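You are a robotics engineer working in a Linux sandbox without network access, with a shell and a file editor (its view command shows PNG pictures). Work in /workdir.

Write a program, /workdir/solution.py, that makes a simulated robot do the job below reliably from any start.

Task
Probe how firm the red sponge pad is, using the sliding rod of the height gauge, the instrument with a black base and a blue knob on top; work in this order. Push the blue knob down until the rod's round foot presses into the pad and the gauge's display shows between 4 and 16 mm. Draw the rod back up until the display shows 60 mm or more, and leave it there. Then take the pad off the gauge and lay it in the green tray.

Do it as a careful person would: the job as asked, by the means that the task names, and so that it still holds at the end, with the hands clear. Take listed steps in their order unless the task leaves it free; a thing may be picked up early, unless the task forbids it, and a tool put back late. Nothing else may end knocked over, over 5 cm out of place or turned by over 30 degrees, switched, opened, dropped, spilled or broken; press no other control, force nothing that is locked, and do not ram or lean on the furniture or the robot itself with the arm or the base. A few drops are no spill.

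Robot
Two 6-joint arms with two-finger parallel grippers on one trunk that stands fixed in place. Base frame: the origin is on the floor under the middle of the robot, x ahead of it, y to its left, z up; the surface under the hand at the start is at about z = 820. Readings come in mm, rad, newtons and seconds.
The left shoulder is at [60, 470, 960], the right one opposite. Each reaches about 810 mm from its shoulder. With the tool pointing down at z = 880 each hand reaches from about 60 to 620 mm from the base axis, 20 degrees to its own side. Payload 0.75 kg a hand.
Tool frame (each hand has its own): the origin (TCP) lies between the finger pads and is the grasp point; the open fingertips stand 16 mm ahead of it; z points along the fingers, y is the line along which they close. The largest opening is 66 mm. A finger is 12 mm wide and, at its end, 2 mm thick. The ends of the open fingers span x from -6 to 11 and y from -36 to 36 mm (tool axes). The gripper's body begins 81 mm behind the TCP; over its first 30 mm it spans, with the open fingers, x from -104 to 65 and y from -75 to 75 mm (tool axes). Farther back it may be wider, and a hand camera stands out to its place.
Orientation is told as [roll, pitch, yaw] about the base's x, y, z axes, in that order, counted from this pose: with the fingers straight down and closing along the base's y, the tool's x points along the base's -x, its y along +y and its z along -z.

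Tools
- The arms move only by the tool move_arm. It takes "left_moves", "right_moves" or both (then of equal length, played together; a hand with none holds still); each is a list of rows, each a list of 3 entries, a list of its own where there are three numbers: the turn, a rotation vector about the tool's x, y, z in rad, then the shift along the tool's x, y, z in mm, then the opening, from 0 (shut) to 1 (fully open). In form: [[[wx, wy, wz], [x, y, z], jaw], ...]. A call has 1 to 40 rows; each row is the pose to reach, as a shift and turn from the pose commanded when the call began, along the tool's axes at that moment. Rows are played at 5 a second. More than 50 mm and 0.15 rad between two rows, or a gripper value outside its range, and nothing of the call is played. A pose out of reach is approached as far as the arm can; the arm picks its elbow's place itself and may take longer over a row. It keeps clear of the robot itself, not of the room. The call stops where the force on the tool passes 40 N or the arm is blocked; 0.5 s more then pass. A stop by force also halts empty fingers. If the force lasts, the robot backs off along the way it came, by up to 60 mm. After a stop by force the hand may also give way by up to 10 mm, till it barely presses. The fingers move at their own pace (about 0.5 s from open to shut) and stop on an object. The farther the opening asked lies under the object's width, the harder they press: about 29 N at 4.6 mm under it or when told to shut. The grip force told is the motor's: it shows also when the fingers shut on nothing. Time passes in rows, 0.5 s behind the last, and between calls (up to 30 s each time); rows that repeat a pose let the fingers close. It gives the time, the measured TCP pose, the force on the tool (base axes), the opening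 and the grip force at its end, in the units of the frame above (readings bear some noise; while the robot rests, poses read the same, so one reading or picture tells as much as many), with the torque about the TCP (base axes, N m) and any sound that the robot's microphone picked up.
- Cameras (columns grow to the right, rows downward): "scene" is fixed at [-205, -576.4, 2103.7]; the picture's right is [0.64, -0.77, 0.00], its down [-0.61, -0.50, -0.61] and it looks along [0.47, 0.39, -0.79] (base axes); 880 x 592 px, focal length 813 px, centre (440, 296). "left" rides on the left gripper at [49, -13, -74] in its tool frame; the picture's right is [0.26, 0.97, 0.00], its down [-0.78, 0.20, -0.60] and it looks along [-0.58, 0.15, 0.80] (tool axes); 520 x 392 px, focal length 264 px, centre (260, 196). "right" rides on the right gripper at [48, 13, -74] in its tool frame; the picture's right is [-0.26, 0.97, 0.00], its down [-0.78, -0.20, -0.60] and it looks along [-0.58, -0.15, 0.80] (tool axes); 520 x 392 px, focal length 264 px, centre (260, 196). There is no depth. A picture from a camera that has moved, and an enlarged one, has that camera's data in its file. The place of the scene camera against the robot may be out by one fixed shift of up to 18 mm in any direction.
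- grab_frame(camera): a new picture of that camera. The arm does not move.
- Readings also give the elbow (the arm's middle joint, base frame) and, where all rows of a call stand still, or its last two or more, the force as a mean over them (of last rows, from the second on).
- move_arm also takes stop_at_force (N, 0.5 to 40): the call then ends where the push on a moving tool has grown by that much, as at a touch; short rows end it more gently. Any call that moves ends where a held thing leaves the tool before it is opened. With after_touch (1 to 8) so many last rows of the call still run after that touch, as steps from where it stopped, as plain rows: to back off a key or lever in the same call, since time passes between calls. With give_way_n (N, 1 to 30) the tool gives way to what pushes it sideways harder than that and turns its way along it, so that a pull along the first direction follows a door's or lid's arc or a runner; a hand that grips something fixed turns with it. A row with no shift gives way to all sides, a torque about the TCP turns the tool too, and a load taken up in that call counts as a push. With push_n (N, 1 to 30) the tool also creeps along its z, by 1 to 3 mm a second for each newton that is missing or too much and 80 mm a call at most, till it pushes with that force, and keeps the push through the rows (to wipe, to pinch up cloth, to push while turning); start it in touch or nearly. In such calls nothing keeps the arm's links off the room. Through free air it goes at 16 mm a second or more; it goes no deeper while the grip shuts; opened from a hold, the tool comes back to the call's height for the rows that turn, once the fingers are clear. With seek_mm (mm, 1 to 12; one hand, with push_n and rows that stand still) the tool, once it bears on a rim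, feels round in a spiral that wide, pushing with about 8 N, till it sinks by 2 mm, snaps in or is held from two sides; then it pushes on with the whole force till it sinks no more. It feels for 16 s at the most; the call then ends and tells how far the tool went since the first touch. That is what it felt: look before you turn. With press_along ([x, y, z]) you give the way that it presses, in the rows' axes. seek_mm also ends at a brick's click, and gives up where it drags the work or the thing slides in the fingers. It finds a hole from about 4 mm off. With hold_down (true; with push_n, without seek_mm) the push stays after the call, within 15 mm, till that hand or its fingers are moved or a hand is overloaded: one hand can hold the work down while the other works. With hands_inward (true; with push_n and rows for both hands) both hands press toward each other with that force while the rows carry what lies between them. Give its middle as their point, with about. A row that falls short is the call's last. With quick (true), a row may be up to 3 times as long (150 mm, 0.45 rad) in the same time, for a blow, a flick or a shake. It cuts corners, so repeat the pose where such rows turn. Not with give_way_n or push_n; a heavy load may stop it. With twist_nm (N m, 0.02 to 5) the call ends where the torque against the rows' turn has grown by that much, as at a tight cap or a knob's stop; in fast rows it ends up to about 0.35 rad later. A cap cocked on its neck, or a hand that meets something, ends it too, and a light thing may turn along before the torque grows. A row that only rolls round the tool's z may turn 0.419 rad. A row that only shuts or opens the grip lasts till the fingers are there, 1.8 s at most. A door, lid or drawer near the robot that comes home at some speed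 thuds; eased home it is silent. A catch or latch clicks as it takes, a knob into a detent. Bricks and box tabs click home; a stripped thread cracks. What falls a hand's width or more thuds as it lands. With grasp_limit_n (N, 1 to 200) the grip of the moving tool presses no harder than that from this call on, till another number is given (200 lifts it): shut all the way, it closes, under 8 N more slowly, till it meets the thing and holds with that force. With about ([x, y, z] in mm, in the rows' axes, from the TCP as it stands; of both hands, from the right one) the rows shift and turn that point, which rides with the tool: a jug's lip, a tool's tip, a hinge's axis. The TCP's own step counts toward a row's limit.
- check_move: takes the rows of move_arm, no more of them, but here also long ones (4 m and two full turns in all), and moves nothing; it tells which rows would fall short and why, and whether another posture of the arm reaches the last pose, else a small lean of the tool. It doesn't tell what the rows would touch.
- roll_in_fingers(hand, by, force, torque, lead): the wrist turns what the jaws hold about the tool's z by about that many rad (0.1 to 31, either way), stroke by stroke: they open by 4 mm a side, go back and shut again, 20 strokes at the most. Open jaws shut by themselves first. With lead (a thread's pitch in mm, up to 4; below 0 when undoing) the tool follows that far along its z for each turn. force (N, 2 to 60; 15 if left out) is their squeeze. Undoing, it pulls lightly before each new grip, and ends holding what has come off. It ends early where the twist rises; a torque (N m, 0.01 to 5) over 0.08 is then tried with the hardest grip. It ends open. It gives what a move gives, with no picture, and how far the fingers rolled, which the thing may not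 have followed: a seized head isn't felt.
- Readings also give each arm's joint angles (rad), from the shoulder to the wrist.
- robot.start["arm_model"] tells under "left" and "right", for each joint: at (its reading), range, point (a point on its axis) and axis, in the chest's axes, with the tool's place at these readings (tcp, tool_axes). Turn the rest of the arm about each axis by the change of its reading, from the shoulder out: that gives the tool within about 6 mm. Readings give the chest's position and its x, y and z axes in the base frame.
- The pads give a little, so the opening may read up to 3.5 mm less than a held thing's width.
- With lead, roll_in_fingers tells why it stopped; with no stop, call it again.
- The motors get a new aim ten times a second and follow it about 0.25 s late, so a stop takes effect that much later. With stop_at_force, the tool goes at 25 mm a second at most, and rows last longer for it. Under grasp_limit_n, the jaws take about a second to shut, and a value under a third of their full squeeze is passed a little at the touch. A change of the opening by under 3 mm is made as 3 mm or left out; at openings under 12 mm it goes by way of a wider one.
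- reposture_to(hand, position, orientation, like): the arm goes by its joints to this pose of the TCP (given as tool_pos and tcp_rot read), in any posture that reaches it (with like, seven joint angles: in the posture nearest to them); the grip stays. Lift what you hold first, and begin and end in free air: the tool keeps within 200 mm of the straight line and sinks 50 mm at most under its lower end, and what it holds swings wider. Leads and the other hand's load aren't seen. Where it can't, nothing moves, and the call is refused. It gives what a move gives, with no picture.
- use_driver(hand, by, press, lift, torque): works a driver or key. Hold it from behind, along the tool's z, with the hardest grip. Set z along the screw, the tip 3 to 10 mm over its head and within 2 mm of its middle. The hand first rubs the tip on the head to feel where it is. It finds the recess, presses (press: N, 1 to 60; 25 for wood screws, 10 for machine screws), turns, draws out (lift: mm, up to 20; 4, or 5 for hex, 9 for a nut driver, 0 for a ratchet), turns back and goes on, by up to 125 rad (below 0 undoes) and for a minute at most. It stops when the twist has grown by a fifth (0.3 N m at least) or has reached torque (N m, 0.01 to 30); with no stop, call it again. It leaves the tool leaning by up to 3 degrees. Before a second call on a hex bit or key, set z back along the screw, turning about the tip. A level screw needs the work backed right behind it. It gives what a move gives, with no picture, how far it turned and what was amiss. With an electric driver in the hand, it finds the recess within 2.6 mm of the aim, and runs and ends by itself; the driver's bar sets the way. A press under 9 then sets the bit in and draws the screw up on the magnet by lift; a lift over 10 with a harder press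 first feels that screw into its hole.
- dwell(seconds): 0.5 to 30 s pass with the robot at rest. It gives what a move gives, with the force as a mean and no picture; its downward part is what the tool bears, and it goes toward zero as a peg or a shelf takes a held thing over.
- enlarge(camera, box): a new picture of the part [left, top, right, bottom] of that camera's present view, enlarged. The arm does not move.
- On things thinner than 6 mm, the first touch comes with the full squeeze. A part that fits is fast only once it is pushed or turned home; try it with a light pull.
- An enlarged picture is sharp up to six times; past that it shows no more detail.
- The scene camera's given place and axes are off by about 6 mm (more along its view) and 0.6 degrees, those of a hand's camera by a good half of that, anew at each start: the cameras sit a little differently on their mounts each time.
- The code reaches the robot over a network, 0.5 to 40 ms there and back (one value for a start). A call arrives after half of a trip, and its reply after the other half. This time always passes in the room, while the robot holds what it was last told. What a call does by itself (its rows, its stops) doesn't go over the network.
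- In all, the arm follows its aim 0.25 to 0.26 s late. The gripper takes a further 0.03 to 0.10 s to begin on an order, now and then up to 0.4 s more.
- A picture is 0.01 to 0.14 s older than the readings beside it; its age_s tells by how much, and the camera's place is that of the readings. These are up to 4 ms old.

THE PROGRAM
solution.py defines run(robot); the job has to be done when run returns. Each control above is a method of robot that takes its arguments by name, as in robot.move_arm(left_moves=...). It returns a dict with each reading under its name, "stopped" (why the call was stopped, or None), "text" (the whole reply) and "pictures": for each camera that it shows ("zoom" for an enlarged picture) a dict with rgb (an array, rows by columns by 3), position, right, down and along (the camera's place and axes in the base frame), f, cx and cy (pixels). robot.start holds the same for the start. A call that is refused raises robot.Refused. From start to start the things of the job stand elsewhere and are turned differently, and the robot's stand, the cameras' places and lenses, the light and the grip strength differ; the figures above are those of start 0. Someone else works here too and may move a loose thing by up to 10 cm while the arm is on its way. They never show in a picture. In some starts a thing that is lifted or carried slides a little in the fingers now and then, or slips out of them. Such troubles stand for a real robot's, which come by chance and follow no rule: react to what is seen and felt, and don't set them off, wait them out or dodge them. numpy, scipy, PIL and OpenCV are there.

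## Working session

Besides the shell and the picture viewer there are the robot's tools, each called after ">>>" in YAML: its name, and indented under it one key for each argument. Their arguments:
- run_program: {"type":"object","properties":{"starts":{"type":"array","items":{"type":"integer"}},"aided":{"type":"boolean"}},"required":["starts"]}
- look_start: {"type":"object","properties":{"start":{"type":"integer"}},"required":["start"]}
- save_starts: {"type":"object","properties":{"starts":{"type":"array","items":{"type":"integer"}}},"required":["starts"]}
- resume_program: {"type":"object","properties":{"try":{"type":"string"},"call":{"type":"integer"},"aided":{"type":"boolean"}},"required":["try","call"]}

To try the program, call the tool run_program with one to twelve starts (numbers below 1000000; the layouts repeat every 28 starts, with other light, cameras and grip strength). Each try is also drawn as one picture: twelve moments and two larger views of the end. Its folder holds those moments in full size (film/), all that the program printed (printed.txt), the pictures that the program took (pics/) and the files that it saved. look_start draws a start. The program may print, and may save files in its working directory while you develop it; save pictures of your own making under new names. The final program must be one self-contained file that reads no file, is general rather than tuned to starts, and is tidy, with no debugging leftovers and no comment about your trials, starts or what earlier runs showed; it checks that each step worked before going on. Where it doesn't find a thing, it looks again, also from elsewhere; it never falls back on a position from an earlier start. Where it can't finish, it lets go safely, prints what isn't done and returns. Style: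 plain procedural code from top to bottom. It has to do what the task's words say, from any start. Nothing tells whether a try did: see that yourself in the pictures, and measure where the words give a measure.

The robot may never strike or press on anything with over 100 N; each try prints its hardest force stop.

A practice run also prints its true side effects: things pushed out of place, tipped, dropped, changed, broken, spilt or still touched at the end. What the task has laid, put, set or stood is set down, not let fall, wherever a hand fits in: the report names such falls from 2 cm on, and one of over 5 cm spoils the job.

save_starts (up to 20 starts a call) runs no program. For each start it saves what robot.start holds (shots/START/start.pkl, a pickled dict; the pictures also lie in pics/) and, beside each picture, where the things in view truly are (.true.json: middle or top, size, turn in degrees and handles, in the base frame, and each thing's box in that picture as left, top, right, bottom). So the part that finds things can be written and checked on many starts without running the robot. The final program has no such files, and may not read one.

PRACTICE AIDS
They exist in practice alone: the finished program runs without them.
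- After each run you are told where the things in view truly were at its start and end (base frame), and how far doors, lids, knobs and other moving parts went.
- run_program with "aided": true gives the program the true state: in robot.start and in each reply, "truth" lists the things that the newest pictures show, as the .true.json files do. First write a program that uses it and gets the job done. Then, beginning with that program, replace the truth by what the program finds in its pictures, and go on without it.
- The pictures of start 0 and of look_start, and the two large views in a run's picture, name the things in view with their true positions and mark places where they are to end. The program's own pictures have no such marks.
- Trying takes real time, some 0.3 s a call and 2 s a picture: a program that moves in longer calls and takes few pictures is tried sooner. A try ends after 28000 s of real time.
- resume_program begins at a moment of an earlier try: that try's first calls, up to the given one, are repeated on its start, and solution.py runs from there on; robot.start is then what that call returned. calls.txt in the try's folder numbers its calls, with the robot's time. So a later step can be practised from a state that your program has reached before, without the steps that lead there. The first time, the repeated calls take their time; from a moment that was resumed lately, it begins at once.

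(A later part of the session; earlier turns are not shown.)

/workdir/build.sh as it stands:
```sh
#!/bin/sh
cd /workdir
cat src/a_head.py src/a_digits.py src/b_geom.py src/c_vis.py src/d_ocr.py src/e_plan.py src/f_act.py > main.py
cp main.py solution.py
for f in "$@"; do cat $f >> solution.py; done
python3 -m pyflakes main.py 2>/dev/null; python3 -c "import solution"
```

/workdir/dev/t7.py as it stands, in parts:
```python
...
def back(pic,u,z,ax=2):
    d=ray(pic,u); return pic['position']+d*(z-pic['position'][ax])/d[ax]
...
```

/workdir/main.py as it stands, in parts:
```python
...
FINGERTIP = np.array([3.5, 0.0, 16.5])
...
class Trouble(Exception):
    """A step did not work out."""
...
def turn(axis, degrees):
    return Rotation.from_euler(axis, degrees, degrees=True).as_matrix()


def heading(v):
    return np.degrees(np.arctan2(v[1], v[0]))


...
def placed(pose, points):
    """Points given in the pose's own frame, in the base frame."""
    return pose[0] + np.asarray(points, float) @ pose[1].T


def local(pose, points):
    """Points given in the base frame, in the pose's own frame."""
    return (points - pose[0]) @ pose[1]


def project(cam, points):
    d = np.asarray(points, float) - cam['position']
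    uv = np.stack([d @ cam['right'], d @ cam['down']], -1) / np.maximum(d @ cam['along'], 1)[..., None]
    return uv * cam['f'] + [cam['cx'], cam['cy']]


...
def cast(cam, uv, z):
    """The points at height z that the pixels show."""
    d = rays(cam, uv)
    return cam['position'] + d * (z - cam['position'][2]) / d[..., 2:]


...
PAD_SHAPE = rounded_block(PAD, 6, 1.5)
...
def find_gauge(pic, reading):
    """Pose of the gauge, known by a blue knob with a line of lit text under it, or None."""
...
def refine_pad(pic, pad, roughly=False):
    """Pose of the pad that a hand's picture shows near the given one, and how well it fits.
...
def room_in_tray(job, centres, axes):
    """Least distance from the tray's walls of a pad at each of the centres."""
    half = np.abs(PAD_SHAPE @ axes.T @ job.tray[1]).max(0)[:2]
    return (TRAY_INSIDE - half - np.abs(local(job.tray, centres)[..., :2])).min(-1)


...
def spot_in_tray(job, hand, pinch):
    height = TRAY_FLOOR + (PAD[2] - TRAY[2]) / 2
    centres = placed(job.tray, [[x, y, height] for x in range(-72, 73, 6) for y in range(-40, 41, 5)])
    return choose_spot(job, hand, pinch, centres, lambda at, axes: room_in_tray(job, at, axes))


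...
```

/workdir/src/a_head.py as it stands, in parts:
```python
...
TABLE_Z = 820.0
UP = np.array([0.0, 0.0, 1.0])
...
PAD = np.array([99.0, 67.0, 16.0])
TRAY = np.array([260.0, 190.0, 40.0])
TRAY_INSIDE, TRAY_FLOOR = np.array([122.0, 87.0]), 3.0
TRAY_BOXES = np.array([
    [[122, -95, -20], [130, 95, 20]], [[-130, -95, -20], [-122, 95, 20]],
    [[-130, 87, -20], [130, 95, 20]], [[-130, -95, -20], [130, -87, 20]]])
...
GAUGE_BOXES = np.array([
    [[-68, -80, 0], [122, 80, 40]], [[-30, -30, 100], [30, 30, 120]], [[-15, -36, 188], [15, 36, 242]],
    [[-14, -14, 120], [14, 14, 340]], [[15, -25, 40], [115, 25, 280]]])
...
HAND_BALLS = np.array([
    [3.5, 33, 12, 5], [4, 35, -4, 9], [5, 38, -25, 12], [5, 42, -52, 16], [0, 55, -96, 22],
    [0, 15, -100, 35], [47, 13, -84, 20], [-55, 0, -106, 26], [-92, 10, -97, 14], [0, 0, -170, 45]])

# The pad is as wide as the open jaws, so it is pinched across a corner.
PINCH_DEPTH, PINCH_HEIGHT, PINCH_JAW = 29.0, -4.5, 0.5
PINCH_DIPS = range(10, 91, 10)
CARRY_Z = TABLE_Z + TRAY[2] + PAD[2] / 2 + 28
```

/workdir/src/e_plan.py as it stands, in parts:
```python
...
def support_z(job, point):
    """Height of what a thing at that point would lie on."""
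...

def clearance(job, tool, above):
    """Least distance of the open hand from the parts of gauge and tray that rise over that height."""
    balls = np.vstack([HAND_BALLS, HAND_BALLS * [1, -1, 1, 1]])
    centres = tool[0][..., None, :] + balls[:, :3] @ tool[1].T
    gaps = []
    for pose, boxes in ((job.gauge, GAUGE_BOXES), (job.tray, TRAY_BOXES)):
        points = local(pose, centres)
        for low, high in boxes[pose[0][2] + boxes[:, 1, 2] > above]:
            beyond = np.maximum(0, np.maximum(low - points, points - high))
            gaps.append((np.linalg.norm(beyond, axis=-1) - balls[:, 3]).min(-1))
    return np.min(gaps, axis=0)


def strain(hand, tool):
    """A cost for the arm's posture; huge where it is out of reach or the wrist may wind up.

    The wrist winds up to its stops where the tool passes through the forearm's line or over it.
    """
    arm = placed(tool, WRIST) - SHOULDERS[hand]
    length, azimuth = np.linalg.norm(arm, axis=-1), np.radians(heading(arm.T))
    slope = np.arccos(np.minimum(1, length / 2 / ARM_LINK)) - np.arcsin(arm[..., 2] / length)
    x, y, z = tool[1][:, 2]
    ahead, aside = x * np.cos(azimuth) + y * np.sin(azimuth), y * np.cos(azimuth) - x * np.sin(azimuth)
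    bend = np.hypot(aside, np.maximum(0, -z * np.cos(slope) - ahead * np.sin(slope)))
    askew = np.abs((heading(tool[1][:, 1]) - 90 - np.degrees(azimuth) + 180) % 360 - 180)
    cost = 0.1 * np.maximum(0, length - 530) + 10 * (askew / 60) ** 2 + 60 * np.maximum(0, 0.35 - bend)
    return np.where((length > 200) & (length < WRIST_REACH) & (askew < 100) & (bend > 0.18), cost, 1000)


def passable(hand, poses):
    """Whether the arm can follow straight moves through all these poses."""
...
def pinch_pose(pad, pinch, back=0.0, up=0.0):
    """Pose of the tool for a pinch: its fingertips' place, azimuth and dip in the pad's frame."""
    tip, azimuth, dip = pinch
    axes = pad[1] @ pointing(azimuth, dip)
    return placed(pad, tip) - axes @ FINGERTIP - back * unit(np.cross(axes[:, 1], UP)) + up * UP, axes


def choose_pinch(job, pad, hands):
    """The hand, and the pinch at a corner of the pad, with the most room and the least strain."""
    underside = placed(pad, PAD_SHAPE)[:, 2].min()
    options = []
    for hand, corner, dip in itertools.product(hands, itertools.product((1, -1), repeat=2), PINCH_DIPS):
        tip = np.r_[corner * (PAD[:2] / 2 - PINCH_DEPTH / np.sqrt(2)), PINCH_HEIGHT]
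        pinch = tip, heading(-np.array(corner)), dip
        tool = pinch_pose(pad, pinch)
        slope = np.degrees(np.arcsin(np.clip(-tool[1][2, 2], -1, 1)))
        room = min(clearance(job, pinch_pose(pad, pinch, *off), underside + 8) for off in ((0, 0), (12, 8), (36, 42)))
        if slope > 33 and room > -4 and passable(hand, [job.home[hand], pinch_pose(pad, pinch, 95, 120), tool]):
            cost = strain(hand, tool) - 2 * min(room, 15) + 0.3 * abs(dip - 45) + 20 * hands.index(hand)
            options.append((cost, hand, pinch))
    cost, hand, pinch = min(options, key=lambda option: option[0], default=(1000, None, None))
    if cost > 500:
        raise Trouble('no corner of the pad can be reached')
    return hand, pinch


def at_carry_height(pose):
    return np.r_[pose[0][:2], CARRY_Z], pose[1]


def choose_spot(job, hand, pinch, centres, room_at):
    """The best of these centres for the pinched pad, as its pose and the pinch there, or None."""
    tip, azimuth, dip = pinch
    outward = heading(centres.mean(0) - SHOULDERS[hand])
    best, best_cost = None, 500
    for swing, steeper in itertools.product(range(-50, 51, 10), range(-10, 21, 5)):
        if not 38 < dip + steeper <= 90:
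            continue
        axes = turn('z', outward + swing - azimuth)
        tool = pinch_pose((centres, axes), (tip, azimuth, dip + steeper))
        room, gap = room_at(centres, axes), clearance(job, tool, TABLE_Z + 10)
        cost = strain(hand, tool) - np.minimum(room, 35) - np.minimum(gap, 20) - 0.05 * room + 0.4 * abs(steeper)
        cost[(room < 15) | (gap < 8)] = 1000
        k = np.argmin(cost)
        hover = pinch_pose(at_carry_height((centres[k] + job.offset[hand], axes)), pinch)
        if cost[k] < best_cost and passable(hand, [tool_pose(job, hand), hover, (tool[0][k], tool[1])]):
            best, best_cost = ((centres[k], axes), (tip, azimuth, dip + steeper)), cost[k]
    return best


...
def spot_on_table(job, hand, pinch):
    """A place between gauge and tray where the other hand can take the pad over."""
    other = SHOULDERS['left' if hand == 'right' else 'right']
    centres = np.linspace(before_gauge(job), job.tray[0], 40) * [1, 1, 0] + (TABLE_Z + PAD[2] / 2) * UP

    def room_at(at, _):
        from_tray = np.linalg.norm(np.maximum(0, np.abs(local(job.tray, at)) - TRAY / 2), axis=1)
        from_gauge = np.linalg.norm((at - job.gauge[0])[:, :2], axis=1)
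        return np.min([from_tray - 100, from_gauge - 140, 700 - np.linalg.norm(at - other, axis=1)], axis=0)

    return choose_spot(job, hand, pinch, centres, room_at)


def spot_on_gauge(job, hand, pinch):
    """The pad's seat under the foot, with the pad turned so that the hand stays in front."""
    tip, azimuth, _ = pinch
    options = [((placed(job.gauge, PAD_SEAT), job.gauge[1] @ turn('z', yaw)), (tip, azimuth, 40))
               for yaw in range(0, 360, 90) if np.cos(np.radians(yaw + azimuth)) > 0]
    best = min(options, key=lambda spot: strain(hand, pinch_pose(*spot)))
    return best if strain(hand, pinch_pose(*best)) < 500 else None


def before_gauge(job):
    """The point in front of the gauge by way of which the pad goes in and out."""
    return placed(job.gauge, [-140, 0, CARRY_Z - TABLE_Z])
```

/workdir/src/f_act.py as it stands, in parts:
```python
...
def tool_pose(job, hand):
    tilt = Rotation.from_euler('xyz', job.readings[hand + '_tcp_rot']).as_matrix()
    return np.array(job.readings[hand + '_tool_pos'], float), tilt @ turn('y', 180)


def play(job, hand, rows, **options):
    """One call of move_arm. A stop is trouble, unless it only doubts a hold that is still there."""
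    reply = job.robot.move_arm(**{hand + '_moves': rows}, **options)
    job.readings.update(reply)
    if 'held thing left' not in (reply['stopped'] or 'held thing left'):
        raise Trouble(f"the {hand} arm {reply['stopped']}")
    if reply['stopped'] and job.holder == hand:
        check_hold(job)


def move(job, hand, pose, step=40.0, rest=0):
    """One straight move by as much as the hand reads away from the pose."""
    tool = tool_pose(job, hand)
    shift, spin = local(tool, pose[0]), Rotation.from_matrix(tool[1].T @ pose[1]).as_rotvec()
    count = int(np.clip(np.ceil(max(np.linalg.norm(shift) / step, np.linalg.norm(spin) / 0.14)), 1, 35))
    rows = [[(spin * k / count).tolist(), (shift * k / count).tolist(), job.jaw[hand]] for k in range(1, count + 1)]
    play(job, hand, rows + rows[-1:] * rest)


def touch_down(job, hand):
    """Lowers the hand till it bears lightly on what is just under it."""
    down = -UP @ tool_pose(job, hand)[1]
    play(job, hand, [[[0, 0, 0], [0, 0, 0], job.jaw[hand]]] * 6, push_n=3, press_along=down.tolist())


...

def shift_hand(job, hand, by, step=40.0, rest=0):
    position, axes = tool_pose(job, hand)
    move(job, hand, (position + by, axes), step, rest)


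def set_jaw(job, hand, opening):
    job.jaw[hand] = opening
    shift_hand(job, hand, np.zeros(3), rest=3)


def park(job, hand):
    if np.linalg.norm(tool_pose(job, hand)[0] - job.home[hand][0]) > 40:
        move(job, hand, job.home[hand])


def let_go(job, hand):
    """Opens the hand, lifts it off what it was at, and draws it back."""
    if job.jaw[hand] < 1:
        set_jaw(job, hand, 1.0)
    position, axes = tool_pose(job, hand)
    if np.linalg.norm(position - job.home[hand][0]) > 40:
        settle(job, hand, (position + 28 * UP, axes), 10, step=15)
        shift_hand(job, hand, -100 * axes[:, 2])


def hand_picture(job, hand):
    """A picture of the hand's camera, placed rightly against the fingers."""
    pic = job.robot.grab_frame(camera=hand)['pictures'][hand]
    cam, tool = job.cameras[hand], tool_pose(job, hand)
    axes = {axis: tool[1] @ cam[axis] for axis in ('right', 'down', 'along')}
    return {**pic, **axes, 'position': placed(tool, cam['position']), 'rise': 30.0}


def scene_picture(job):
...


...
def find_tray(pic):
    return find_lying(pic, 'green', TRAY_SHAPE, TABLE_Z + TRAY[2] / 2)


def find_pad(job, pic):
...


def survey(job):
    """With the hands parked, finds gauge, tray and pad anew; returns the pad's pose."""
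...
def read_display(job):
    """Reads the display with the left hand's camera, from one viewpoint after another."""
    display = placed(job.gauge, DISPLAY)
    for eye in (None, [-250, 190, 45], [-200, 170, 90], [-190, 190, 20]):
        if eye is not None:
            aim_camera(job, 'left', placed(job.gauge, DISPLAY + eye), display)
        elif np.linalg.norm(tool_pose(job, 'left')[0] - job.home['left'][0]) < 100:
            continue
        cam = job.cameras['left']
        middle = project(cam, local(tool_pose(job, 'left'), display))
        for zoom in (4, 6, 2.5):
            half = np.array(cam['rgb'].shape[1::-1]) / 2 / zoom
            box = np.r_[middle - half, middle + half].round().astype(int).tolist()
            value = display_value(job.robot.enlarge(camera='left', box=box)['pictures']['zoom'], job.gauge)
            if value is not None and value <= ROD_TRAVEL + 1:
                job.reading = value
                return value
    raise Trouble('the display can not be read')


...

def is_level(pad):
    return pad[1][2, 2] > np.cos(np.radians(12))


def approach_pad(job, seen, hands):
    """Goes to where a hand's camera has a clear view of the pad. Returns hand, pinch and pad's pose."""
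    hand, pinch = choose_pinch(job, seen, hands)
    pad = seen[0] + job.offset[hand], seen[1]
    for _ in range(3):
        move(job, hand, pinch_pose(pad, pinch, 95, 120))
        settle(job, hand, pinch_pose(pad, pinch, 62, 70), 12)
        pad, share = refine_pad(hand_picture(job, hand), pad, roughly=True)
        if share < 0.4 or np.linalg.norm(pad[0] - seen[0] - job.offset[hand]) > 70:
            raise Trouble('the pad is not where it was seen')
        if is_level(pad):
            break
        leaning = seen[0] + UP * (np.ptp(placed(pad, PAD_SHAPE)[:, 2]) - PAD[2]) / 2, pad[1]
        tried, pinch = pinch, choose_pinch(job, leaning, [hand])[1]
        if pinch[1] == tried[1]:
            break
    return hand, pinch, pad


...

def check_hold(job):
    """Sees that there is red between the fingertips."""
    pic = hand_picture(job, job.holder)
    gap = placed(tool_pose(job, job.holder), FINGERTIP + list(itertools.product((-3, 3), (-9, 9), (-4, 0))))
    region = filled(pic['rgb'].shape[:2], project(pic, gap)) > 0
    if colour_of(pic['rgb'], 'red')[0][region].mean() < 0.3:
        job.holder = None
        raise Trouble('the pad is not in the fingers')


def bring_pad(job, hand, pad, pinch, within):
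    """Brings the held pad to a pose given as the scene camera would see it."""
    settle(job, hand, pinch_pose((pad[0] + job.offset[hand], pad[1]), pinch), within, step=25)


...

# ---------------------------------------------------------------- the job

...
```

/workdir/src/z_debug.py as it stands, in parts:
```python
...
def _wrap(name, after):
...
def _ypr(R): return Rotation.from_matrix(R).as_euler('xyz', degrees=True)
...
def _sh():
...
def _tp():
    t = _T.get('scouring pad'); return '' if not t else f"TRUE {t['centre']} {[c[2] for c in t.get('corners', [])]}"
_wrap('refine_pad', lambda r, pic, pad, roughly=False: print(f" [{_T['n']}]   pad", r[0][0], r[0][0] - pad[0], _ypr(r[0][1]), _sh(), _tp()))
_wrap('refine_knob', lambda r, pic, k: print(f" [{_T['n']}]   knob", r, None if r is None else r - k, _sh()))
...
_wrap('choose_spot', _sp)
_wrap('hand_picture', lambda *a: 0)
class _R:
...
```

View /tmp/m.png

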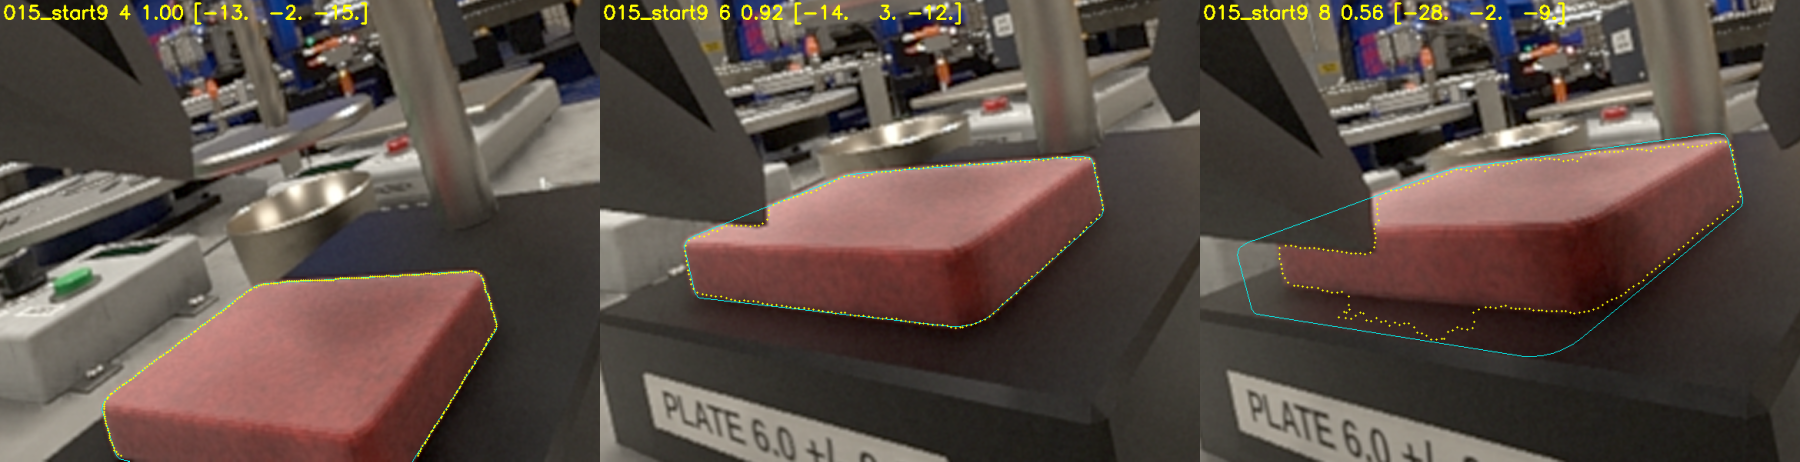

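```bash
cd /workdir && cp -r src /tmp/src_bak && python3 - <<'E'
p='/workdir/src/a_head.py'; s=open(p).read()
s=s[:s.index('# The pad is as wide')]+'''# The pad is as wide as the open jaws, so it is pinched across a corner.
PINCH_DEPTH, PINCH_HEIGHT, PINCH_JAW = 29.0, -4.5, 0.5
# Places on the fingertips' way to a pinch, as distances behind it and above it.
HOVER, FIRST_LOOK, CLOSE_LOOKS, LAST_STRETCH = (95, 120), (62, 70), [(36, 42), (22, 22)], [(12, 8), (-2, 5)]
# Heights of the pad's middle when it is carried under the gauge's foot, and elsewhere.
UNDER_FOOT_Z, CARRY_Z = TABLE_Z + 76, TABLE_Z + 100
'''
open(p,'w').write(s)

p='/workdir/src/e_plan.py'; s=open(p).read()
old=s[s.index('def clearance('):s.index('def strain(')]
new='''def clearance(job, tool, above):
    """Least distance of the open hand from the parts of gauge and tray that rise over that height.

    The table counts too, except for the ends of the fingers.
    """
    balls = np.vstack([HAND_BALLS, HAND_BALLS * [1, -1, 1, 1]])
    centres = tool[0][..., None, :] + balls[:, :3] @ tool[1].T
    gaps = [(centres[..., 2] - balls[:, 3] - TABLE_Z)[..., balls[:, 2] < -40].min(-1)]
    for pose, boxes in ((job.gauge, GAUGE_BOXES), (job.tray, TRAY_BOXES)):
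        points = local(pose, centres)
        for low, high in boxes[pose[0][2] + boxes[:, 1, 2] > above]:
            beyond = np.maximum(0, np.maximum(low - points, points - high))
            gaps.append((np.linalg.norm(beyond, axis=-1) - balls[:, 3]).min(-1))
    return np.min(gaps, axis=0)


'''
s=s.replace(old,new)
old=s[s.index('def choose_pinch('):s.index('def choose_spot(')]
new='''def choose_pinch(job, pad, hands):
    """The room there is, the hand and the pinch for the best way to take the pad by a corner."""
    underside = placed(pad, PAD_SHAPE)[:, 2].min()
    options = []
    for hand, corner, dip in itertools.product(hands, itertools.product((1, -1), repeat=2), range(20, 91, 5)):
        tip = np.r_[corner * (PAD[:2] / 2 - PINCH_DEPTH / np.sqrt(2)), PINCH_HEIGHT]
        pinch = tip, heading(-np.array(corner)), dip
        tool, hover = pinch_pose(pad, pinch), pinch_pose(pad, pinch, *HOVER)
        slope = np.degrees(np.arcsin(np.clip(-tool[1][2, 2], -1, 1)))
        gaps = [clearance(job, pinch_pose(pad, pinch, *at), underside + 8)
                for at in [FIRST_LOOK, *CLOSE_LOOKS, *LAST_STRETCH, (0, 0), (20, 30)]]
        if slope > 34 and gaps[0] > 5 and passable(hand, [job.home[hand], hover, tool]):
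            room = min(gaps)
            cost = strain(hand, tool) - 2 * min(room, 15) + 200 * (room < 0) + 0.3 * abs(dip - 50)
            options.append((cost + 20 * hands.index(hand), room, hand, pinch))
    if not options:
        raise Trouble('the pad is out of reach')
    return min(options, key=lambda option: option[0])[1:]


def is_at_gauge(job, pose):
    return np.linalg.norm((pose[0] - job.gauge[0])[:2]) < 130


def at_carry_height(job, pose):
    return np.r_[pose[0][:2], UNDER_FOOT_Z if is_at_gauge(job, pose) else CARRY_Z], pose[1]


'''
s=s.replace(old,new)
s=s.replace("hover = pinch_pose(at_carry_height((centres[k] + job.offset[hand], axes)), pinch)","hover = pinch_pose(at_carry_height(job, (centres[k] + job.offset[hand], axes)), pinch)")
s=s.replace("(tip, azimuth, 40))","(tip, azimuth, min(dip, 50)))").replace("    tip, azimuth, _ = pinch\n    options","    tip, azimuth, dip = pinch\n    options")
open(p,'w').write(s)

p='/workdir/src/f_act.py'; s=open(p).read()
old=s[s.index('def play('):s.index('def move(')]
new='''def play(job, hand, rows, **options):
    """One call of move_arm. A stop is trouble, unless it only doubts a hold that is still there."""
    reply = job.robot.move_arm(**{hand + '_moves': rows}, **options)
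    job.readings.update(reply)
    if reply['stopped'] and 'held thing left' not in reply['stopped']:
        raise Trouble(f"the {hand} arm {reply['stopped']}")
    if reply['stopped'] and job.holder == hand:
        check_hold(job)


'''
s=s.replace(old,new)
old=s[s.index('def touch_down('):s.index('def shift_hand(')]
new='''def off_by(job, hand, pose):
    return np.linalg.norm(tool_pose(job, hand)[0] - pose[0])


def settle(job, hand, pose, within, step=40.0):
    """Moves again while the soft joints leave the hand off the pose."""
    for _ in range(4):
        move(job, hand, pose, step)
        if off_by(job, hand, pose) < within:
            return
    if off_by(job, hand, pose) > within + 12:
        raise Trouble(f'the {hand} arm falls short')


def touch_down(job, hand):
    """Lowers the hand till it bears lightly on what is just under it."""
    for _ in range(3):
        before = tool_pose(job, hand)
        play(job, hand, [[[0, 0, 0], [0, 0, 0], job.jaw[hand]]] * 6, push_n=3, press_along=(-UP @ before[1]).tolist())
        if off_by(job, hand, before) < 10:
            return


'''
s=s.replace(old,new)
old=s[s.index('def park('):s.index('def hand_picture(')]
new='''def park(job, hand):
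    """Brings the arm back to where it began, by its joints if a straight move leaves it wound up."""
    if off_by(job, hand, job.home[hand]) > 40:
        move(job, hand, job.home[hand])
    start = job.robot.start
    joints = start[hand + '_joint angles']
    if np.abs(np.subtract(job.readings[hand + '_joint angles'], joints)).max() > 0.7:
        job.readings.update(job.robot.reposture_to(
            hand=hand, position=start[hand + '_tool_pos'], orientation=start[hand + '_tcp_rot'], like=joints))


def let_go(job, hand):
    """Opens the hand, lifts it off what it was at, and draws it back."""
    if job.jaw[hand] < 1:
        set_jaw(job, hand, 1.0)
    if off_by(job, hand, job.home[hand]) > 40:
        position, axes = tool_pose(job, hand)
        settle(job, hand, (position + 28 * UP, axes), 10, step=15)
        shift_hand(job, hand, -100 * axes[:, 2])


'''
s=s.replace(old,new)
s=s.replace("elif np.linalg.norm(tool_pose(job, 'left')[0] - job.home['left'][0]) < 100:","elif off_by(job, 'left', job.home['left']) < 100:")
old=s[s.index('def approach_pad('):s.index('def check_hold(')]
new='''def as_it_rests(job, seen, pad):
    """The pad's pose by the scene camera, set right for the slope and height that a hand's camera saw."""
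    axes = seen[1] if is_level(pad) else pad[1]
    half = (PAD_SHAPE @ axes[2]).max()
    supports = TABLE_Z + np.array([TRAY_FLOOR * (support_z(job, seen[0]) == TABLE_Z + TRAY_FLOOR), TRAY[2]])
    z = supports[np.argmin(np.abs(supports + half - pad[0][2]))] + half
    scene = job.robot.start['pictures']['scene']
    return cast(scene, project(scene, seen[0]), z), axes


def approach_pad(job, seen, hands):
    """Goes to where a hand's camera has a clear view of the corner to be pinched.

    Returns the hand, the pinch, and the pad's pose by the scene camera and by that hand's.
    """
    resting = seen
    room, hand, pinch = choose_pinch(job, resting, hands)
    for _ in range(4):
        pad = resting[0] + job.offset[hand], resting[1]
        move(job, hand, pinch_pose(pad, pinch, *HOVER))
        settle(job, hand, pinch_pose(pad, pinch, *FIRST_LOOK), 12)
        pad, share = refine_pad(hand_picture(job, hand), pad, roughly=True)
        if share < 0.5:
            job.offset[hand] = np.zeros(3)
            raise Trouble('the pad is not where it was seen')
        resting = as_it_rests(job, seen, pad)
        surprise = np.linalg.norm((pad[0] - resting[0] - job.offset[hand])[:2])
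        if surprise > 20 and np.linalg.norm(survey(job)[0] - seen[0]) > 8:
            raise Trouble('the pad has moved')
        job.offset[hand] = pad[0] - resting[0]
        tried = hand, *pinch[1:]
        room, hand, pinch = choose_pinch(job, resting, hands)
        if room < -4:
            raise Trouble('there is no room for the fingers at the pad')
        if surprise <= 20 and (hand, *pinch[1:]) == tried:
            return hand, pinch, resting, pad
        park(job, tried[0])
    raise Trouble('the pad shows differently from each side')


def pinch_pad(job, hand, pinch, pad):
    """Runs the open fingers up to a corner of the pad and closes them low down. Returns the pad's pose."""
    for at in CLOSE_LOOKS:
        move(job, hand, pinch_pose(pad, pinch, *at), step=15)
        nearer, share = refine_pad(hand_picture(job, hand), pad)
        if share < 0.2 or share > 0.7 and np.linalg.norm(nearer[0] - pad[0]) > 12:
            raise Trouble('the pad has moved')
        if share > 0.7:
            pad = nearer
    for at in LAST_STRETCH:
        move(job, hand, pinch_pose(pad, pinch, *at), step=10)
    if is_level(pad):
        touch_down(job, hand)
    else:
        move(job, hand, pinch_pose(pad, pinch, LAST_STRETCH[-1][0], 0), step=10)
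    for opening in ((1 + PINCH_JAW) / 2, PINCH_JAW):
        set_jaw(job, hand, opening)
    job.holder, job.laid = hand, False
    check_hold(job)
    return pad


'''
s=s.replace(old,new)
old=s[s.index('def bring_pad('):s.index('# ---------------------------------------------------------------- the job')]
new='''def bring_pad(job, pad, pinch, within):
    """Brings the held pad to a pose given as the scene camera would see it."""
    hand = job.holder
    settle(job, hand, pinch_pose((pad[0] + job.offset[hand], pad[1]), pinch), within, step=25)
    check_hold(job)


def shift_pad(job, seen, spot_for, hands):
    """Takes the pad and lays it on the spot chosen for it, or where the other hand can go on."""
    hand, pinch, resting, pad = approach_pad(job, seen, hands)
    job.offset[hand] = pinch_pad(job, hand, pinch, pad)[0] - resting[0]
    level = turn('z', heading(resting[1][:, 0]))
    backward = level @ turn('z', pinch[1]) @ [-20, 0, 0] * is_at_gauge(job, resting)
    bring_pad(job, at_carry_height(job, (resting[0] + backward, level)), pinch, 6)
    if is_at_gauge(job, resting) or spot_for is spot_on_gauge:
        bring_pad(job, (before_gauge(job), level), pinch, 10)

    planned_for = None
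    for _ in range(5):
        job.tray = find_tray(scene_picture(job)) or job.tray
        if planned_for is not None and is_same_place(job.tray, planned_for):
            break
        planned_for = job.tray
        spot = spot_for(job, hand, pinch) or spot_on_table(job, hand, pinch)
        if spot is None:
            raise Trouble('there is no place within reach for the pad')
        bring_pad(job, at_carry_height(job, spot[0]), pinch, 8)

    (centre, axes), pinch = spot
    for up, within in ((28, 8), (10, 6)):
        bring_pad(job, (centre + up * UP, axes), pinch, within)
    touch_down(job, hand)
    job.holder, job.laid = None, True
    let_go(job, hand)


def set_down(job):
    """Lowers a pad that is still held onto what is under it."""
    hand, job.holder = job.holder, None
    if hand:
        touch_down(job, hand)


'''
s=s.replace(old,new)
s=s.replace("    for _ in range(3):\n        before = tool_pose(job, hand)","    for _ in range(8):\n        before = tool_pose(job, hand)")
s=s.replace("def is_level(pad):\n    return pad[1][2, 2] > np.cos(np.radians(12))\n\n\n","")
s=s.replace("if surprise > 20 and np.linalg.norm(survey(job)[0] - seen[0]) > 8:","if surprise > 20 and not is_same_place(survey(job), seen):")
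open(p,'w').write(s)

p='/workdir/src/b_geom.py'; s=open(p).read()
s=s.replace('''def project(cam''','''def is_level(pose):
    return pose[1][2, 2] > np.cos(np.radians(12))


def is_same_place(pose, other):
    """Whether two poses of a thing whose ends are alike agree."""
    return np.linalg.norm(pose[0] - other[0]) < 8 and abs(pose[1][:, 0] @ other[1][:, 1]) < 0.08


def project(cam''')
open(p,'w').write(s)
E
./build.sh; grep -n "job.touch\|job.first" main.py; sed -n '/^def refine_pad/,/^def calibrate_camera/p' main.py | head -5
```

```text
def refine_pad(pic, pad, roughly=False):
    """Pose of the pad that a hand's picture shows near the given one, and how well it fits.

    Its shaded sides are pale on the table and it is mirrored in the gauge, so several bounds for red are tried.
    """
```

```bash
cd /workdir && python3 - <<'E'
p='/workdir/src/f_act.py'; s=open(p).read()
s=s.replace("    for _ in range(8):\n        before = tool_pose(job, hand)","    for _ in range(3):\n        before = tool_pose(job, hand)")
s=s.replace('''    if hand:
        touch_down(job, hand)
''','''    if hand:
        position, axes = tool_pose(job, hand)
        tip = placed((position, axes), FINGERTIP) - job.offset[hand]
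        support = max(support_z(job, tip + ahead * axes[:, 2]) for ahead in (0, 50))
        settle(job, hand, (position + UP * min(0, support + 15 - tip[2]), axes), 6, step=15)
        touch_down(job, hand)
''')
s=s.replace('''        tried = hand, *pinch[1:]
''','''        tried_hand, (_, azimuth, dip) = hand, pinch
''')
s=s.replace('''        if surprise <= 20 and (hand, *pinch[1:]) == tried:
            return hand, pinch, resting, pad
        park(job, tried[0])''','''        if surprise <= 20 and hand == tried_hand and pinch[1] == azimuth and abs(pinch[2] - dip) <= 15:
            return hand, pinch, resting, pad
        park(job, tried_hand)''')
open(p,'w').write(s)
p='/workdir/src/z_debug.py'; s=open(p).read()
s=s.replace("_ypr(r[0][1]), _sh(), _tp()))","_ypr(r[0][1]), round(r[1], 2), _sh() and '', _tp()))")
s=s.replace("_wrap('hand_picture'","_wrap('as_it_rests', lambda r, *a: print('   rests', r[0], _ypr(r[1])))\n_wrap('hand_picture'")
open(p,'w').write(s)
E
./build.sh; cat > dev/t9.py <<'E'
import sys,pickle,numpy as np,time
sys.path.insert(0,'/workdir')
import main as M
from types import SimpleNamespace as NS
np.set_printoptions(suppress=True,precision=0)
for s in range(28):
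    st=pickle.load(open(f'shots/{s}/start.pkl','rb')); pic={**st['pictures']['scene'],'rise':.1}
    job=NS(readings=dict(st),offset={h:np.zeros(3) for h in M.SHOULDERS}); job.home={h:M.tool_pose(job,h) for h in M.SHOULDERS}
    job.gauge=M.find_gauge(pic,68.7); job.tray=M.find_tray(pic); pad=M.find_pad(job,pic)
    t=time.time(); room,hand,pinch=M.choose_pinch(job,pad,['left','right']); t1=time.time()-t
    cur=M.pinch_pose((M.before_gauge(job),pad[1]),pinch); tp=M.tool_pose; M.tool_pose=lambda j,h:cur
    ok=M.passable(hand,[M.pinch_pose(pad,pinch),M.pinch_pose(M.at_carry_height(job,pad),pinch,20,0),cur])
    spot=M.spot_in_tray(job,hand,pinch); tag='tray'
    if spot is None: spot=M.spot_on_table(job,hand,pinch); tag='TABLE'
    M.tool_pose=tp
    o=f"{s} {hand} room {room:.0f} az {M.heading(M.pinch_pose(pad,pinch)[1][:,2]):.0f} dip {pinch[2]} out {ok} {tag}"
    if spot: o+=f" {spot[0][0]} dip {spot[1][2]} room {M.room_in_tray(job,*spot[0]):.0f} strain {M.strain(hand,M.pinch_pose(*spot)):.0f}"
    if spot and tag=='TABLE':
        r,h,p=M.choose_pinch(job,spot[0],['left','right']); cur=M.pinch_pose(M.at_carry_height(job,spot[0]),p); M.tool_pose=lambda j,h:cur
        s2=M.spot_in_tray(job,h,p); M.tool_pose=tp
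        o+=f" -> {h} dip {p[2]} room {r:.0f} {s2 and (s2[0][0],s2[1][2])}"
    print(o,f'{t1:.1f}s {time.time()-t-t1:.1f}s')
E
python3 dev/t9.py
```

```text
0 right room 20 az 44 dip 40 out True tray [378.  23. 831.] dip 60 room 38 strain 0 0.1s 0.2s
1 right room 19 az 46 dip 40 out True TABLE [377. -54. 828.] dip 45 room -232 strain 4 -> left dip 50 room 33 (array([389., 208., 831.]), 55) 0.1s 0.7s
2 right room 32 az 45 dip 35 out True tray [334. 178. 831.] dip 55 room 32 strain 6 0.1s 0.1s
3 right room 16 az 45 dip 40 out True TABLE [448. -73. 828.] dip 45 room -175 strain 4 -> left dip 50 room 33 (array([417., 186., 831.]), 65) 0.1s 0.6s
4 right room 21 az 46 dip 40 out True tray [420.  85. 831.] dip 60 room 33 strain 4 0.1s 0.2s
5 right room 18 az 45 dip 40 out True tray [350. 121. 831.] dip 60 room 35 strain 2 0.1s 0.2s
6 right room 16 az 45 dip 40 out True tray [320. 129. 831.] dip 60 room 38 strain 2 0.1s 0.2s
7 right room 20 az 46 dip 40 out True tray [334.  29. 831.] dip 60 room 31 strain 2 0.1s 0.2s
8 right room 19 az 45 dip 40 out True tray [398.  63. 831.] dip 60 room 36 strain 0 0.1s 0.2s
9 right room 19 az 45 dip 40 out True tray [349. 168. 831.] dip 60 room 27 strain 6 0.1s 0.2s
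10 right room 21 az 45 dip 40 out True TABLE [399. -78. 828.] dip 45 room -205 strain 4 -> left dip 50 room 33 (array([418., 169., 831.]), 65) 0.1s 0.6s
11 right room 16 az 45 dip 40 out True tray [407. 135. 831.] dip 55 room 30 strain 5 0.1s 0.2s
12 right room 17 az 45 dip 40 out True tray [372. 118. 831.] dip 60 room 34 strain 2 0.1s 0.2s
13 right room 23 az 45 dip 40 out True tray [297. 155. 831.] dip 60 room 32 strain 3 0.1s 0.2s
14 right room 20 az 45 dip 40 out True tray [315.  52. 831.] dip 60 room 38 strain 2 0.1s 0.2s
15 right room 20 az 45 dip 40 out True tray [317. 114. 831.] dip 60 room 30 strain 2 0.1s 0.2s
16 right room 27 az 45 dip 35 out True tray [354. 163. 831.] dip 55 room 24 strain 10 0.1s 0.1s
17 right room 17 az 44 dip 40 out True tray [428.  58. 831.] dip 60 room 30 strain 0 0.1s 0.2s
18 right room 22 az 45 dip 40 out True tray [461.  83. 831.] dip 55 room 36 strain 1 0.1s 0.2s
19 right room 20 az 45 dip 40 out False tray [373. 115. 831.] dip 60 room 30 strain 4 0.1s 0.2s
20 right room 19 az 45 dip 40 out True tray [306.  94. 831.] dip 55 room 30 strain 2 0.1s 0.2s
21 right room 18 az 44 dip 40 out True TABLE [441. -45. 828.] dip 45 room -196 strain 3 -> left dip 50 room 28 (array([400., 205., 831.]), 65) 0.1s 0.6s
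22 right room 37 az 45 dip 35 out True tray [297. 186. 831.] dip 55 room 32 strain 8 0.1s 0.1s
23 right room 28 az 45 dip 35 out False TABLE [379. -55. 828.] dip 55 room -195 strain 6 -> left dip 60 room 23 (array([380., 241., 831.]), 70) 0.1s 0.6s
24 right room 21 az 45 dip 40 out True tray [363. 162. 831.] dip 60 room 17 strain 7 0.1s 0.2s
25 right room 18 az 46 dip 40 out True tray [413. 163. 831.] dip 50 room 30 strain 4 0.1s 0.2s
26 right room 16 az 45 dip 40 out True tray [319.  -4. 831.] dip 60 room 31 strain 7 0.1s 0.2s
27 right room 20 az 45 dip 40 out True tray [408.  75. 831.] dip 60 room 37 strain 2 0.1s 0.2s
```

```bash
cd /workdir && python3 - <<'E'
p='/workdir/src/e_plan.py'; s=open(p).read()
s=s[:s.index('def before_gauge(')]+'''def before_gauge(job, hand, pinch, axes):
    """The pose by way of which the held pad goes into the gauge and out, turned to ease the wrist."""
    def cost(pad):
        tool = pinch_pose((pad[0] + job.offset[hand], pad[1]), pinch)
        return strain(hand, tool) + 1000 * (not passable(hand, [tool_pose(job, hand), tool]))

    return min([(placed(job.gauge, GATE), turn('z', yaw) @ axes) for yaw in range(-30, 31, 10)], key=cost)
'''
s=s.replace("np.linspace(before_gauge(job), job.tray[0], 40)","np.linspace(placed(job.gauge, GATE), job.tray[0], 40)")
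open(p,'w').write(s)
p='/workdir/src/a_head.py'; s=open(p).read()
s+='''GATE = np.array([-140.0, 0.0, CARRY_Z - TABLE_Z])
'''
s=s.replace("# Heights of the pad's middle when it is carried under the gauge's foot, and elsewhere.","# Heights of the carried pad under the gauge's foot and elsewhere, and its way in front of the gauge.")
open(p,'w').write(s)
p='/workdir/src/f_act.py'; s=open(p).read()
s=s.replace("bring_pad(job, (before_gauge(job), level), pinch, 10)","bring_pad(job, before_gauge(job, hand, pinch, level), pinch, 10)")
open(p,'w').write(s)
p='/workdir/dev/t9.py'; s=open(p).read()
s=s.replace("cur=M.pinch_pose((M.before_gauge(job),pad[1]),pinch); tp=M.tool_pose; M.tool_pose=lambda j,h:cur","cur=M.pinch_pose(M.at_carry_height(job,pad),pinch,20,0); tp=M.tool_pose; M.tool_pose=lambda j,h:cur; cur=M.pinch_pose(M.before_gauge(job,hand,pinch,pad[1]),pinch)")
s=s.replace("out {ok} {tag}","out {ok} {M.heading(cur[1][:,2]):.0f} {tag}")
open(p,'w').write(s)
E
./build.sh src/z_debug.py; python3 dev/t9.py | cut -c1-130 | awk 'NR%3==0 || /TABLE|False/'
```

```text
1 right room 19 az 46 dip 40 out True 56 TABLE [377. -54. 828.] dip 45 room -232 strain 4 -> left dip 50 room 33 (array([389., 208
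2 right room 32 az 45 dip 35 out True 55 tray [334. 178. 831.] dip 55 room 35 strain 4 0.1s 0.1s
3 right room 16 az 45 dip 40 out True 55 TABLE [448. -73. 828.] dip 45 room -175 strain 4 -> left dip 50 room 33 (array([417., 186
5 right room 18 az 45 dip 40 out True 55 tray [345. 123. 831.] dip 60 room 32 strain 0 0.1s 0.2s
8 right room 19 az 45 dip 40 out True 55 tray [398.  63. 831.] dip 60 room 36 strain 0 0.1s 0.2s
11 right room 16 az 45 dip 40 out True 55 tray [404. 123. 831.] dip 60 room 33 strain 3 0.1s 0.2s
14 right room 20 az 45 dip 40 out True 55 tray [315.  52. 831.] dip 60 room 43 strain 0 0.2s 0.2s
17 right room 17 az 44 dip 40 out True 44 tray [428.  58. 831.] dip 60 room 30 strain 0 0.1s 0.2s
20 right room 19 az 45 dip 40 out True 55 tray [305.  88. 831.] dip 60 room 32 strain 0 0.1s 0.2s
21 right room 18 az 44 dip 40 out True 54 TABLE [441. -45. 828.] dip 45 room -196 strain 3 -> left dip 50 room 28 (array([400., 20
23 right room 28 az 45 dip 35 out True 55 TABLE [380. -76. 828.] dip 45 room -217 strain 4 -> left dip 50 room 33 (array([347., 21
26 right room 16 az 45 dip 40 out True 55 tray [319.  -4. 831.] dip 60 room 31 strain 7 0.1s 0.2s
```

>>> run_program:
  starts: [1,3,16,19,21,23,24,26]
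  aided: true

```text
start 1: the program ran to its end; ended at 109 s after 108 calls; force stops 0; side effects: none; picture: runs/016_start1/film.png
truly, at the start (base frame, mm): gauge plunger middle [533.0, -210.0, 1026.0], slid to 1.3 (shut 0.0, open 70.0); scouring pad middle [513.0, -210.0, 868.0]; green tray top [357.0, 209.0, 823.0], turned -8.0 degrees; green tray middle [357.0, 209.0, 840.0], turned -8.0 degrees
truly, at the end (base frame, mm): gauge plunger middle [533.0, -210.0, 1025.0], slid to 2.5 (shut 0.0, open 70.0); scouring pad middle [400.0, 214.0, 832.0]; green tray top [356.0, 221.0, 823.0], turned -7.0 degrees; green tray middle [356.0, 221.0, 840.0], turned -7.0 degrees; steel flange middle [637.0, 325.0, 891.0], turned -90.0 degrees
truly, parts that move: gauge plunger slides from 0 (shut) to 70 (open) mm: 1.3 at the start, 1.3 to 57.4 on the way, 2.5 at the end; round table index button slides from 0 (shut) to 4 (open) mm: -0 at the start, -0 to -0 on the way, -0 at the end; round table power switch turns from 0 (shut) to 90 (open) degrees: 0 at the start, 0 to 0 on the way, 0 at the end; small round table turns from 0 (shut) to 360 (open) degrees: -0 at the start, -0 to -0 on the way, -0 at the end
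Rod pressed down: the display shows 12.6 mm.
Rod drawn up: the display shows 67.6 mm.
The pad lies in the tray.
Rod drawn up: the display shows 67.5 mm.
Done.

start 3: the program ran to its end; ended at 119 s after 114 calls; force stops 0; side effects: none; picture: runs/016_start3/film.png
truly, at the start (base frame, mm): gauge plunger middle [583.0, -210.0, 1026.0], slid to 1.3 (shut 0.0, open 70.0); scouring pad middle [563.0, -210.0, 868.0]; green tray top [424.0, 207.0, 823.0], turned 45.0 degrees; green tray middle [424.0, 207.0, 840.0], turned 45.0 degrees
truly, at the end (base frame, mm): gauge plunger middle [583.0, -210.0, 1024.0], slid to 3.4 (shut 0.0, open 70.0); scouring pad middle [419.0, 192.0, 832.0]; green tray top [416.0, 206.0, 823.0], turned 45.0 degrees; green tray middle [416.0, 206.0, 840.0], turned 45.0 degrees
truly, parts that move: gauge plunger slides from 0 (shut) to 70 (open) mm: 1.3 at the start, 1.3 to 56.8 on the way, 3.4 at the end; round table index button slides from 0 (shut) to 4 (open) mm: -0 at the start, -0 to -0 on the way, -0 at the end; round table power switch turns from 0 (shut) to 90 (open) degrees: 0 at the start, 0 to 0 on the way, 0 at the end; scale power button slides from 0 (shut) to 4 (open) mm: -0 at the start, -0 to -0 on the way, -0 at the end; small round table turns from 0 (shut) to 360 (open) degrees: -0 at the start, -0 to -0 on the way, -0 at the end
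Rod pressed down: the display shows 13.2 mm.
Rod drawn up: the display shows 66.8 mm.
The pad lies in the tray.
Rod drawn up: the display shows 66.6 mm.
Done.

start 16: the program ran to its end; ended at 78 s after 77 calls; force stops 0; side effects: none; picture: runs/016_start16/film.png
truly, at the start (base frame, mm): gauge plunger middle [533.0, -210.0, 1026.0], slid to 1.3 (shut 0.0, open 70.0); scouring pad middle [513.0, -210.0, 868.0]; green tray top [352.0, 183.0, 823.0], turned -72.0 degrees; green tray middle [352.0, 183.0, 840.0], turned -72.0 degrees
truly, at the end (base frame, mm): gauge plunger middle [533.0, -209.0, 1025.0], slid to 2.7 (shut 0.0, open 70.0); scouring pad middle [358.0, 224.0, 832.0]; green tray top [352.0, 183.0, 823.0], turned -72.0 degrees; green tray middle [352.0, 183.0, 840.0], turned -72.0 degrees; steel flange middle [637.0, 325.0, 891.0], turned -90.0 degrees
truly, parts that move: gauge plunger slides from 0 (shut) to 70 (open) mm: 1.3 at the start, 1.3 to 57.6 on the way, 2.7 at the end; round table index button slides from 0 (shut) to 4 (open) mm: -0 at the start, -0 to -0 on the way, -0 at the end; round table power switch turns from 0 (shut) to 90 (open) degrees: 0 at the start, 0 to 0 on the way, 0 at the end; upper bench drawer slides from 0 (shut) to 360 (open) mm: 0 at the start, 0 to 0 on the way, 0 at the end; small round table turns from 0 (shut) to 360 (open) degrees: -0 at the start, -0 to -0 on the way, -0 at the end
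Rod pressed down: the display shows 12.4 mm.
Rod drawn up: the display shows 67.5 mm.
The pad lies in the tray.
Rod drawn up: the display shows 67.3 mm.
Done.

start 19: the program ran to its end; ended at 75 s after 73 calls; force stops 0; side effects: none; picture: runs/016_start19/film.png
truly, at the start (base frame, mm): gauge plunger middle [583.0, -160.0, 1026.0], slid to 1.3 (shut 0.0, open 70.0); scouring pad middle [563.0, -160.0, 868.0]; green tray top [379.0, 150.0, 823.0], turned -115.0 degrees
truly, at the end (base frame, mm): gauge plunger middle [583.0, -160.0, 1024.0], slid to 3.5 (shut 0.0, open 70.0); scouring pad middle [370.0, 124.0, 832.0]; green tray top [387.0, 142.0, 823.0], turned -115.0 degrees
truly, parts that move: gauge plunger slides from 0 (shut) to 70 (open) mm: 1.3 at the start, 1.3 to 56.8 on the way, 3.5 at the end; round table index button slides from 0 (shut) to 4 (open) mm: -0 at the start, -0 to -0 on the way, -0 at the end; round table power switch turns from 0 (shut) to 90 (open) degrees: 0 at the start, 0 to 0 on the way, 0 at the end
Rod pressed down: the display shows 13.2 mm.
Rod drawn up: the display shows 66.7 mm.
The pad lies in the tray.
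Rod drawn up: the display shows 66.5 mm.
Done.

start 21: the program ran to its end; ended at 106 s after 106 calls; force stops 0; side effects: none; picture: runs/016_start21/film.png
truly, at the start (base frame, mm): gauge plunger middle [583.0, -210.0, 1026.0], slid to 1.3 (shut 0.0, open 70.0); scouring pad middle [563.0, -210.0, 868.0]; green tray top [418.0, 220.0, 823.0], turned 34.0 degrees; green tray middle [418.0, 220.0, 840.0], turned 34.0 degrees
truly, at the end (base frame, mm): gauge plunger middle [583.0, -210.0, 1024.0], slid to 3.0 (shut 0.0, open 70.0); scouring pad middle [391.0, 192.0, 832.0]; green tray top [418.0, 220.0, 823.0], turned 34.0 degrees; green tray middle [418.0, 220.0, 840.0], turned 34.0 degrees
truly, parts that move: gauge plunger slides from 0 (shut) to 70 (open) mm: 1.3 at the start, 1.3 to 56.7 on the way, 3 at the end; round table index button slides from 0 (shut) to 4 (open) mm: -0 at the start, -0 to -0 on the way, -0 at the end; round table power switch turns from 0 (shut) to 90 (open) degrees: 0 at the start, 0 to 0 on the way, 0 at the end; upper bench drawer slides from 0 (shut) to 360 (open) mm: 0 at the start, 0 to 0 on the way, 0 at the end; scale power button slides from 0 (shut) to 4 (open) mm: -0 at the start, -0 to -0 on the way, -0 at the end; small round table turns from 0 (shut) to 360 (open) degrees: -0 at the start, -0 to -0 on the way, -0 at the end
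Rod pressed down: the display shows 13.3 mm.
Rod drawn up: the display shows 67.2 mm.
The pad lies in the tray.
Rod drawn up: the display shows 67.0 mm.
Done.

start 23: the program ran to its end; ended at 112 s after 112 calls; force stops 0; side effects: none; picture: runs/016_start23/film.png
truly, at the start (base frame, mm): gauge plunger middle [533.0, -210.0, 1026.0], slid to 1.3 (shut 0.0, open 70.0); scouring pad middle [513.0, -210.0, 868.0]; green tray top [378.0, 205.0, 823.0], turned 39.0 degrees; green tray middle [378.0, 205.0, 840.0], turned 39.0 degrees
truly, at the end (base frame, mm): gauge plunger middle [533.0, -208.0, 1024.0], slid to 3.5 (shut 0.0, open 70.0); scouring pad middle [370.0, 173.0, 832.0]; green tray top [378.0, 205.0, 823.0], turned 39.0 degrees; green tray middle [378.0, 205.0, 840.0], turned 39.0 degrees; steel flange middle [637.0, 325.0, 891.0], turned -90.0 degrees
truly, parts that move: gauge plunger slides from 0 (shut) to 70 (open) mm: 1.3 at the start, 1.2 to 57.2 on the way, 3.5 at the end; round table index button slides from 0 (shut) to 4 (open) mm: -0 at the start, -0 to -0 on the way, -0 at the end; round table power switch turns from 0 (shut) to 90 (open) degrees: 0 at the start, 0 to 0 on the way, 0 at the end; small round table turns from 0 (shut) to 360 (open) degrees: -0 at the start, -0 to -0 on the way, -0 at the end
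Rod pressed down: the display shows 12.8 mm.
Rod drawn up: the display shows 66.7 mm.
The pad lies in the tray.
Rod drawn up: the display shows 66.5 mm.
Done.

start 24: the program ran to its end; ended at 76 s after 77 calls; force stops 0; side effects: none; picture: runs/016_start24/film.png
truly, at the start (base frame, mm): gauge plunger middle [533.0, -210.0, 1026.0], slid to 1.3 (shut 0.0, open 70.0); scouring pad middle [513.0, -210.0, 868.0]; green tray top [385.0, 225.0, 823.0], turned -77.0 degrees; green tray middle [385.0, 225.0, 840.0], turned -77.0 degrees
truly, at the end (base frame, mm): gauge plunger middle [533.0, -209.0, 1023.0], slid to 4.3 (shut 0.0, open 70.0); scouring pad middle [380.0, 195.0, 832.0]; green tray top [385.0, 226.0, 823.0], turned -77.0 degrees; green tray middle [385.0, 226.0, 840.0], turned -77.0 degrees; steel flange middle [637.0, 325.0, 891.0], turned -90.0 degrees
truly, parts that move: gauge plunger slides from 0 (shut) to 70 (open) mm: 1.3 at the start, 1.3 to 57.3 on the way, 4.3 at the end; round table index button slides from 0 (shut) to 4 (open) mm: -0 at the start, -0 to -0 on the way, -0 at the end; round table power switch turns from 0 (shut) to 90 (open) degrees: 0 at the start, 0 to 0 on the way, 0 at the end; scale tare button slides from 0 (shut) to 4 (open) mm: -0 at the start, -0 to -0 on the way, -0 at the end; small round table turns from 0 (shut) to 360 (open) degrees: -0 at the start, -0 to -0 on the way, -0 at the end
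Rod pressed down: the display shows 12.7 mm.
Rod drawn up: the display shows 65.8 mm.
The pad lies in the tray.
Rod drawn up: the display shows 65.7 mm.
Done.

start 26: the program ran to its end; ended at 76 s after 74 calls; force stops 0; side effects: none; picture: runs/016_start26/film.png
truly, at the start (base frame, mm): gauge plunger middle [533.0, -210.0, 1026.0], slid to 1.3 (shut 0.0, open 70.0); scouring pad middle [513.0, -210.0, 868.0]; green tray top [349.0, 1.0, 823.0], turned -171.0 degrees
truly, at the end (base frame, mm): gauge plunger middle [533.0, -209.0, 1023.0], slid to 4.4 (shut 0.0, open 70.0); scouring pad middle [317.0, 8.0, 832.0]; green tray top [341.0, -2.0, 823.0], turned -172.0 degrees; steel flange middle [637.0, 325.0, 891.0], turned -90.0 degrees
truly, parts that move: gauge plunger slides from 0 (shut) to 70 (open) mm: 1.3 at the start, 1.3 to 57.1 on the way, 4.4 at the end; round table index button slides from 0 (shut) to 4 (open) mm: -0 at the start, -0 to -0 on the way, -0 at the end; round table power switch turns from 0 (shut) to 90 (open) degrees: 0 at the start, 0 to 0 on the way, 0 at the end; scale power button slides from 0 (shut) to 4 (open) mm: -0 at the start, -0 to -0 on the way, -0 at the end
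Rod pressed down: the display shows 12.9 mm.
Rod drawn up: the display shows 65.8 mm.
The pad lies in the tray.
Rod drawn up: the display shows 65.6 mm.
Done.
```

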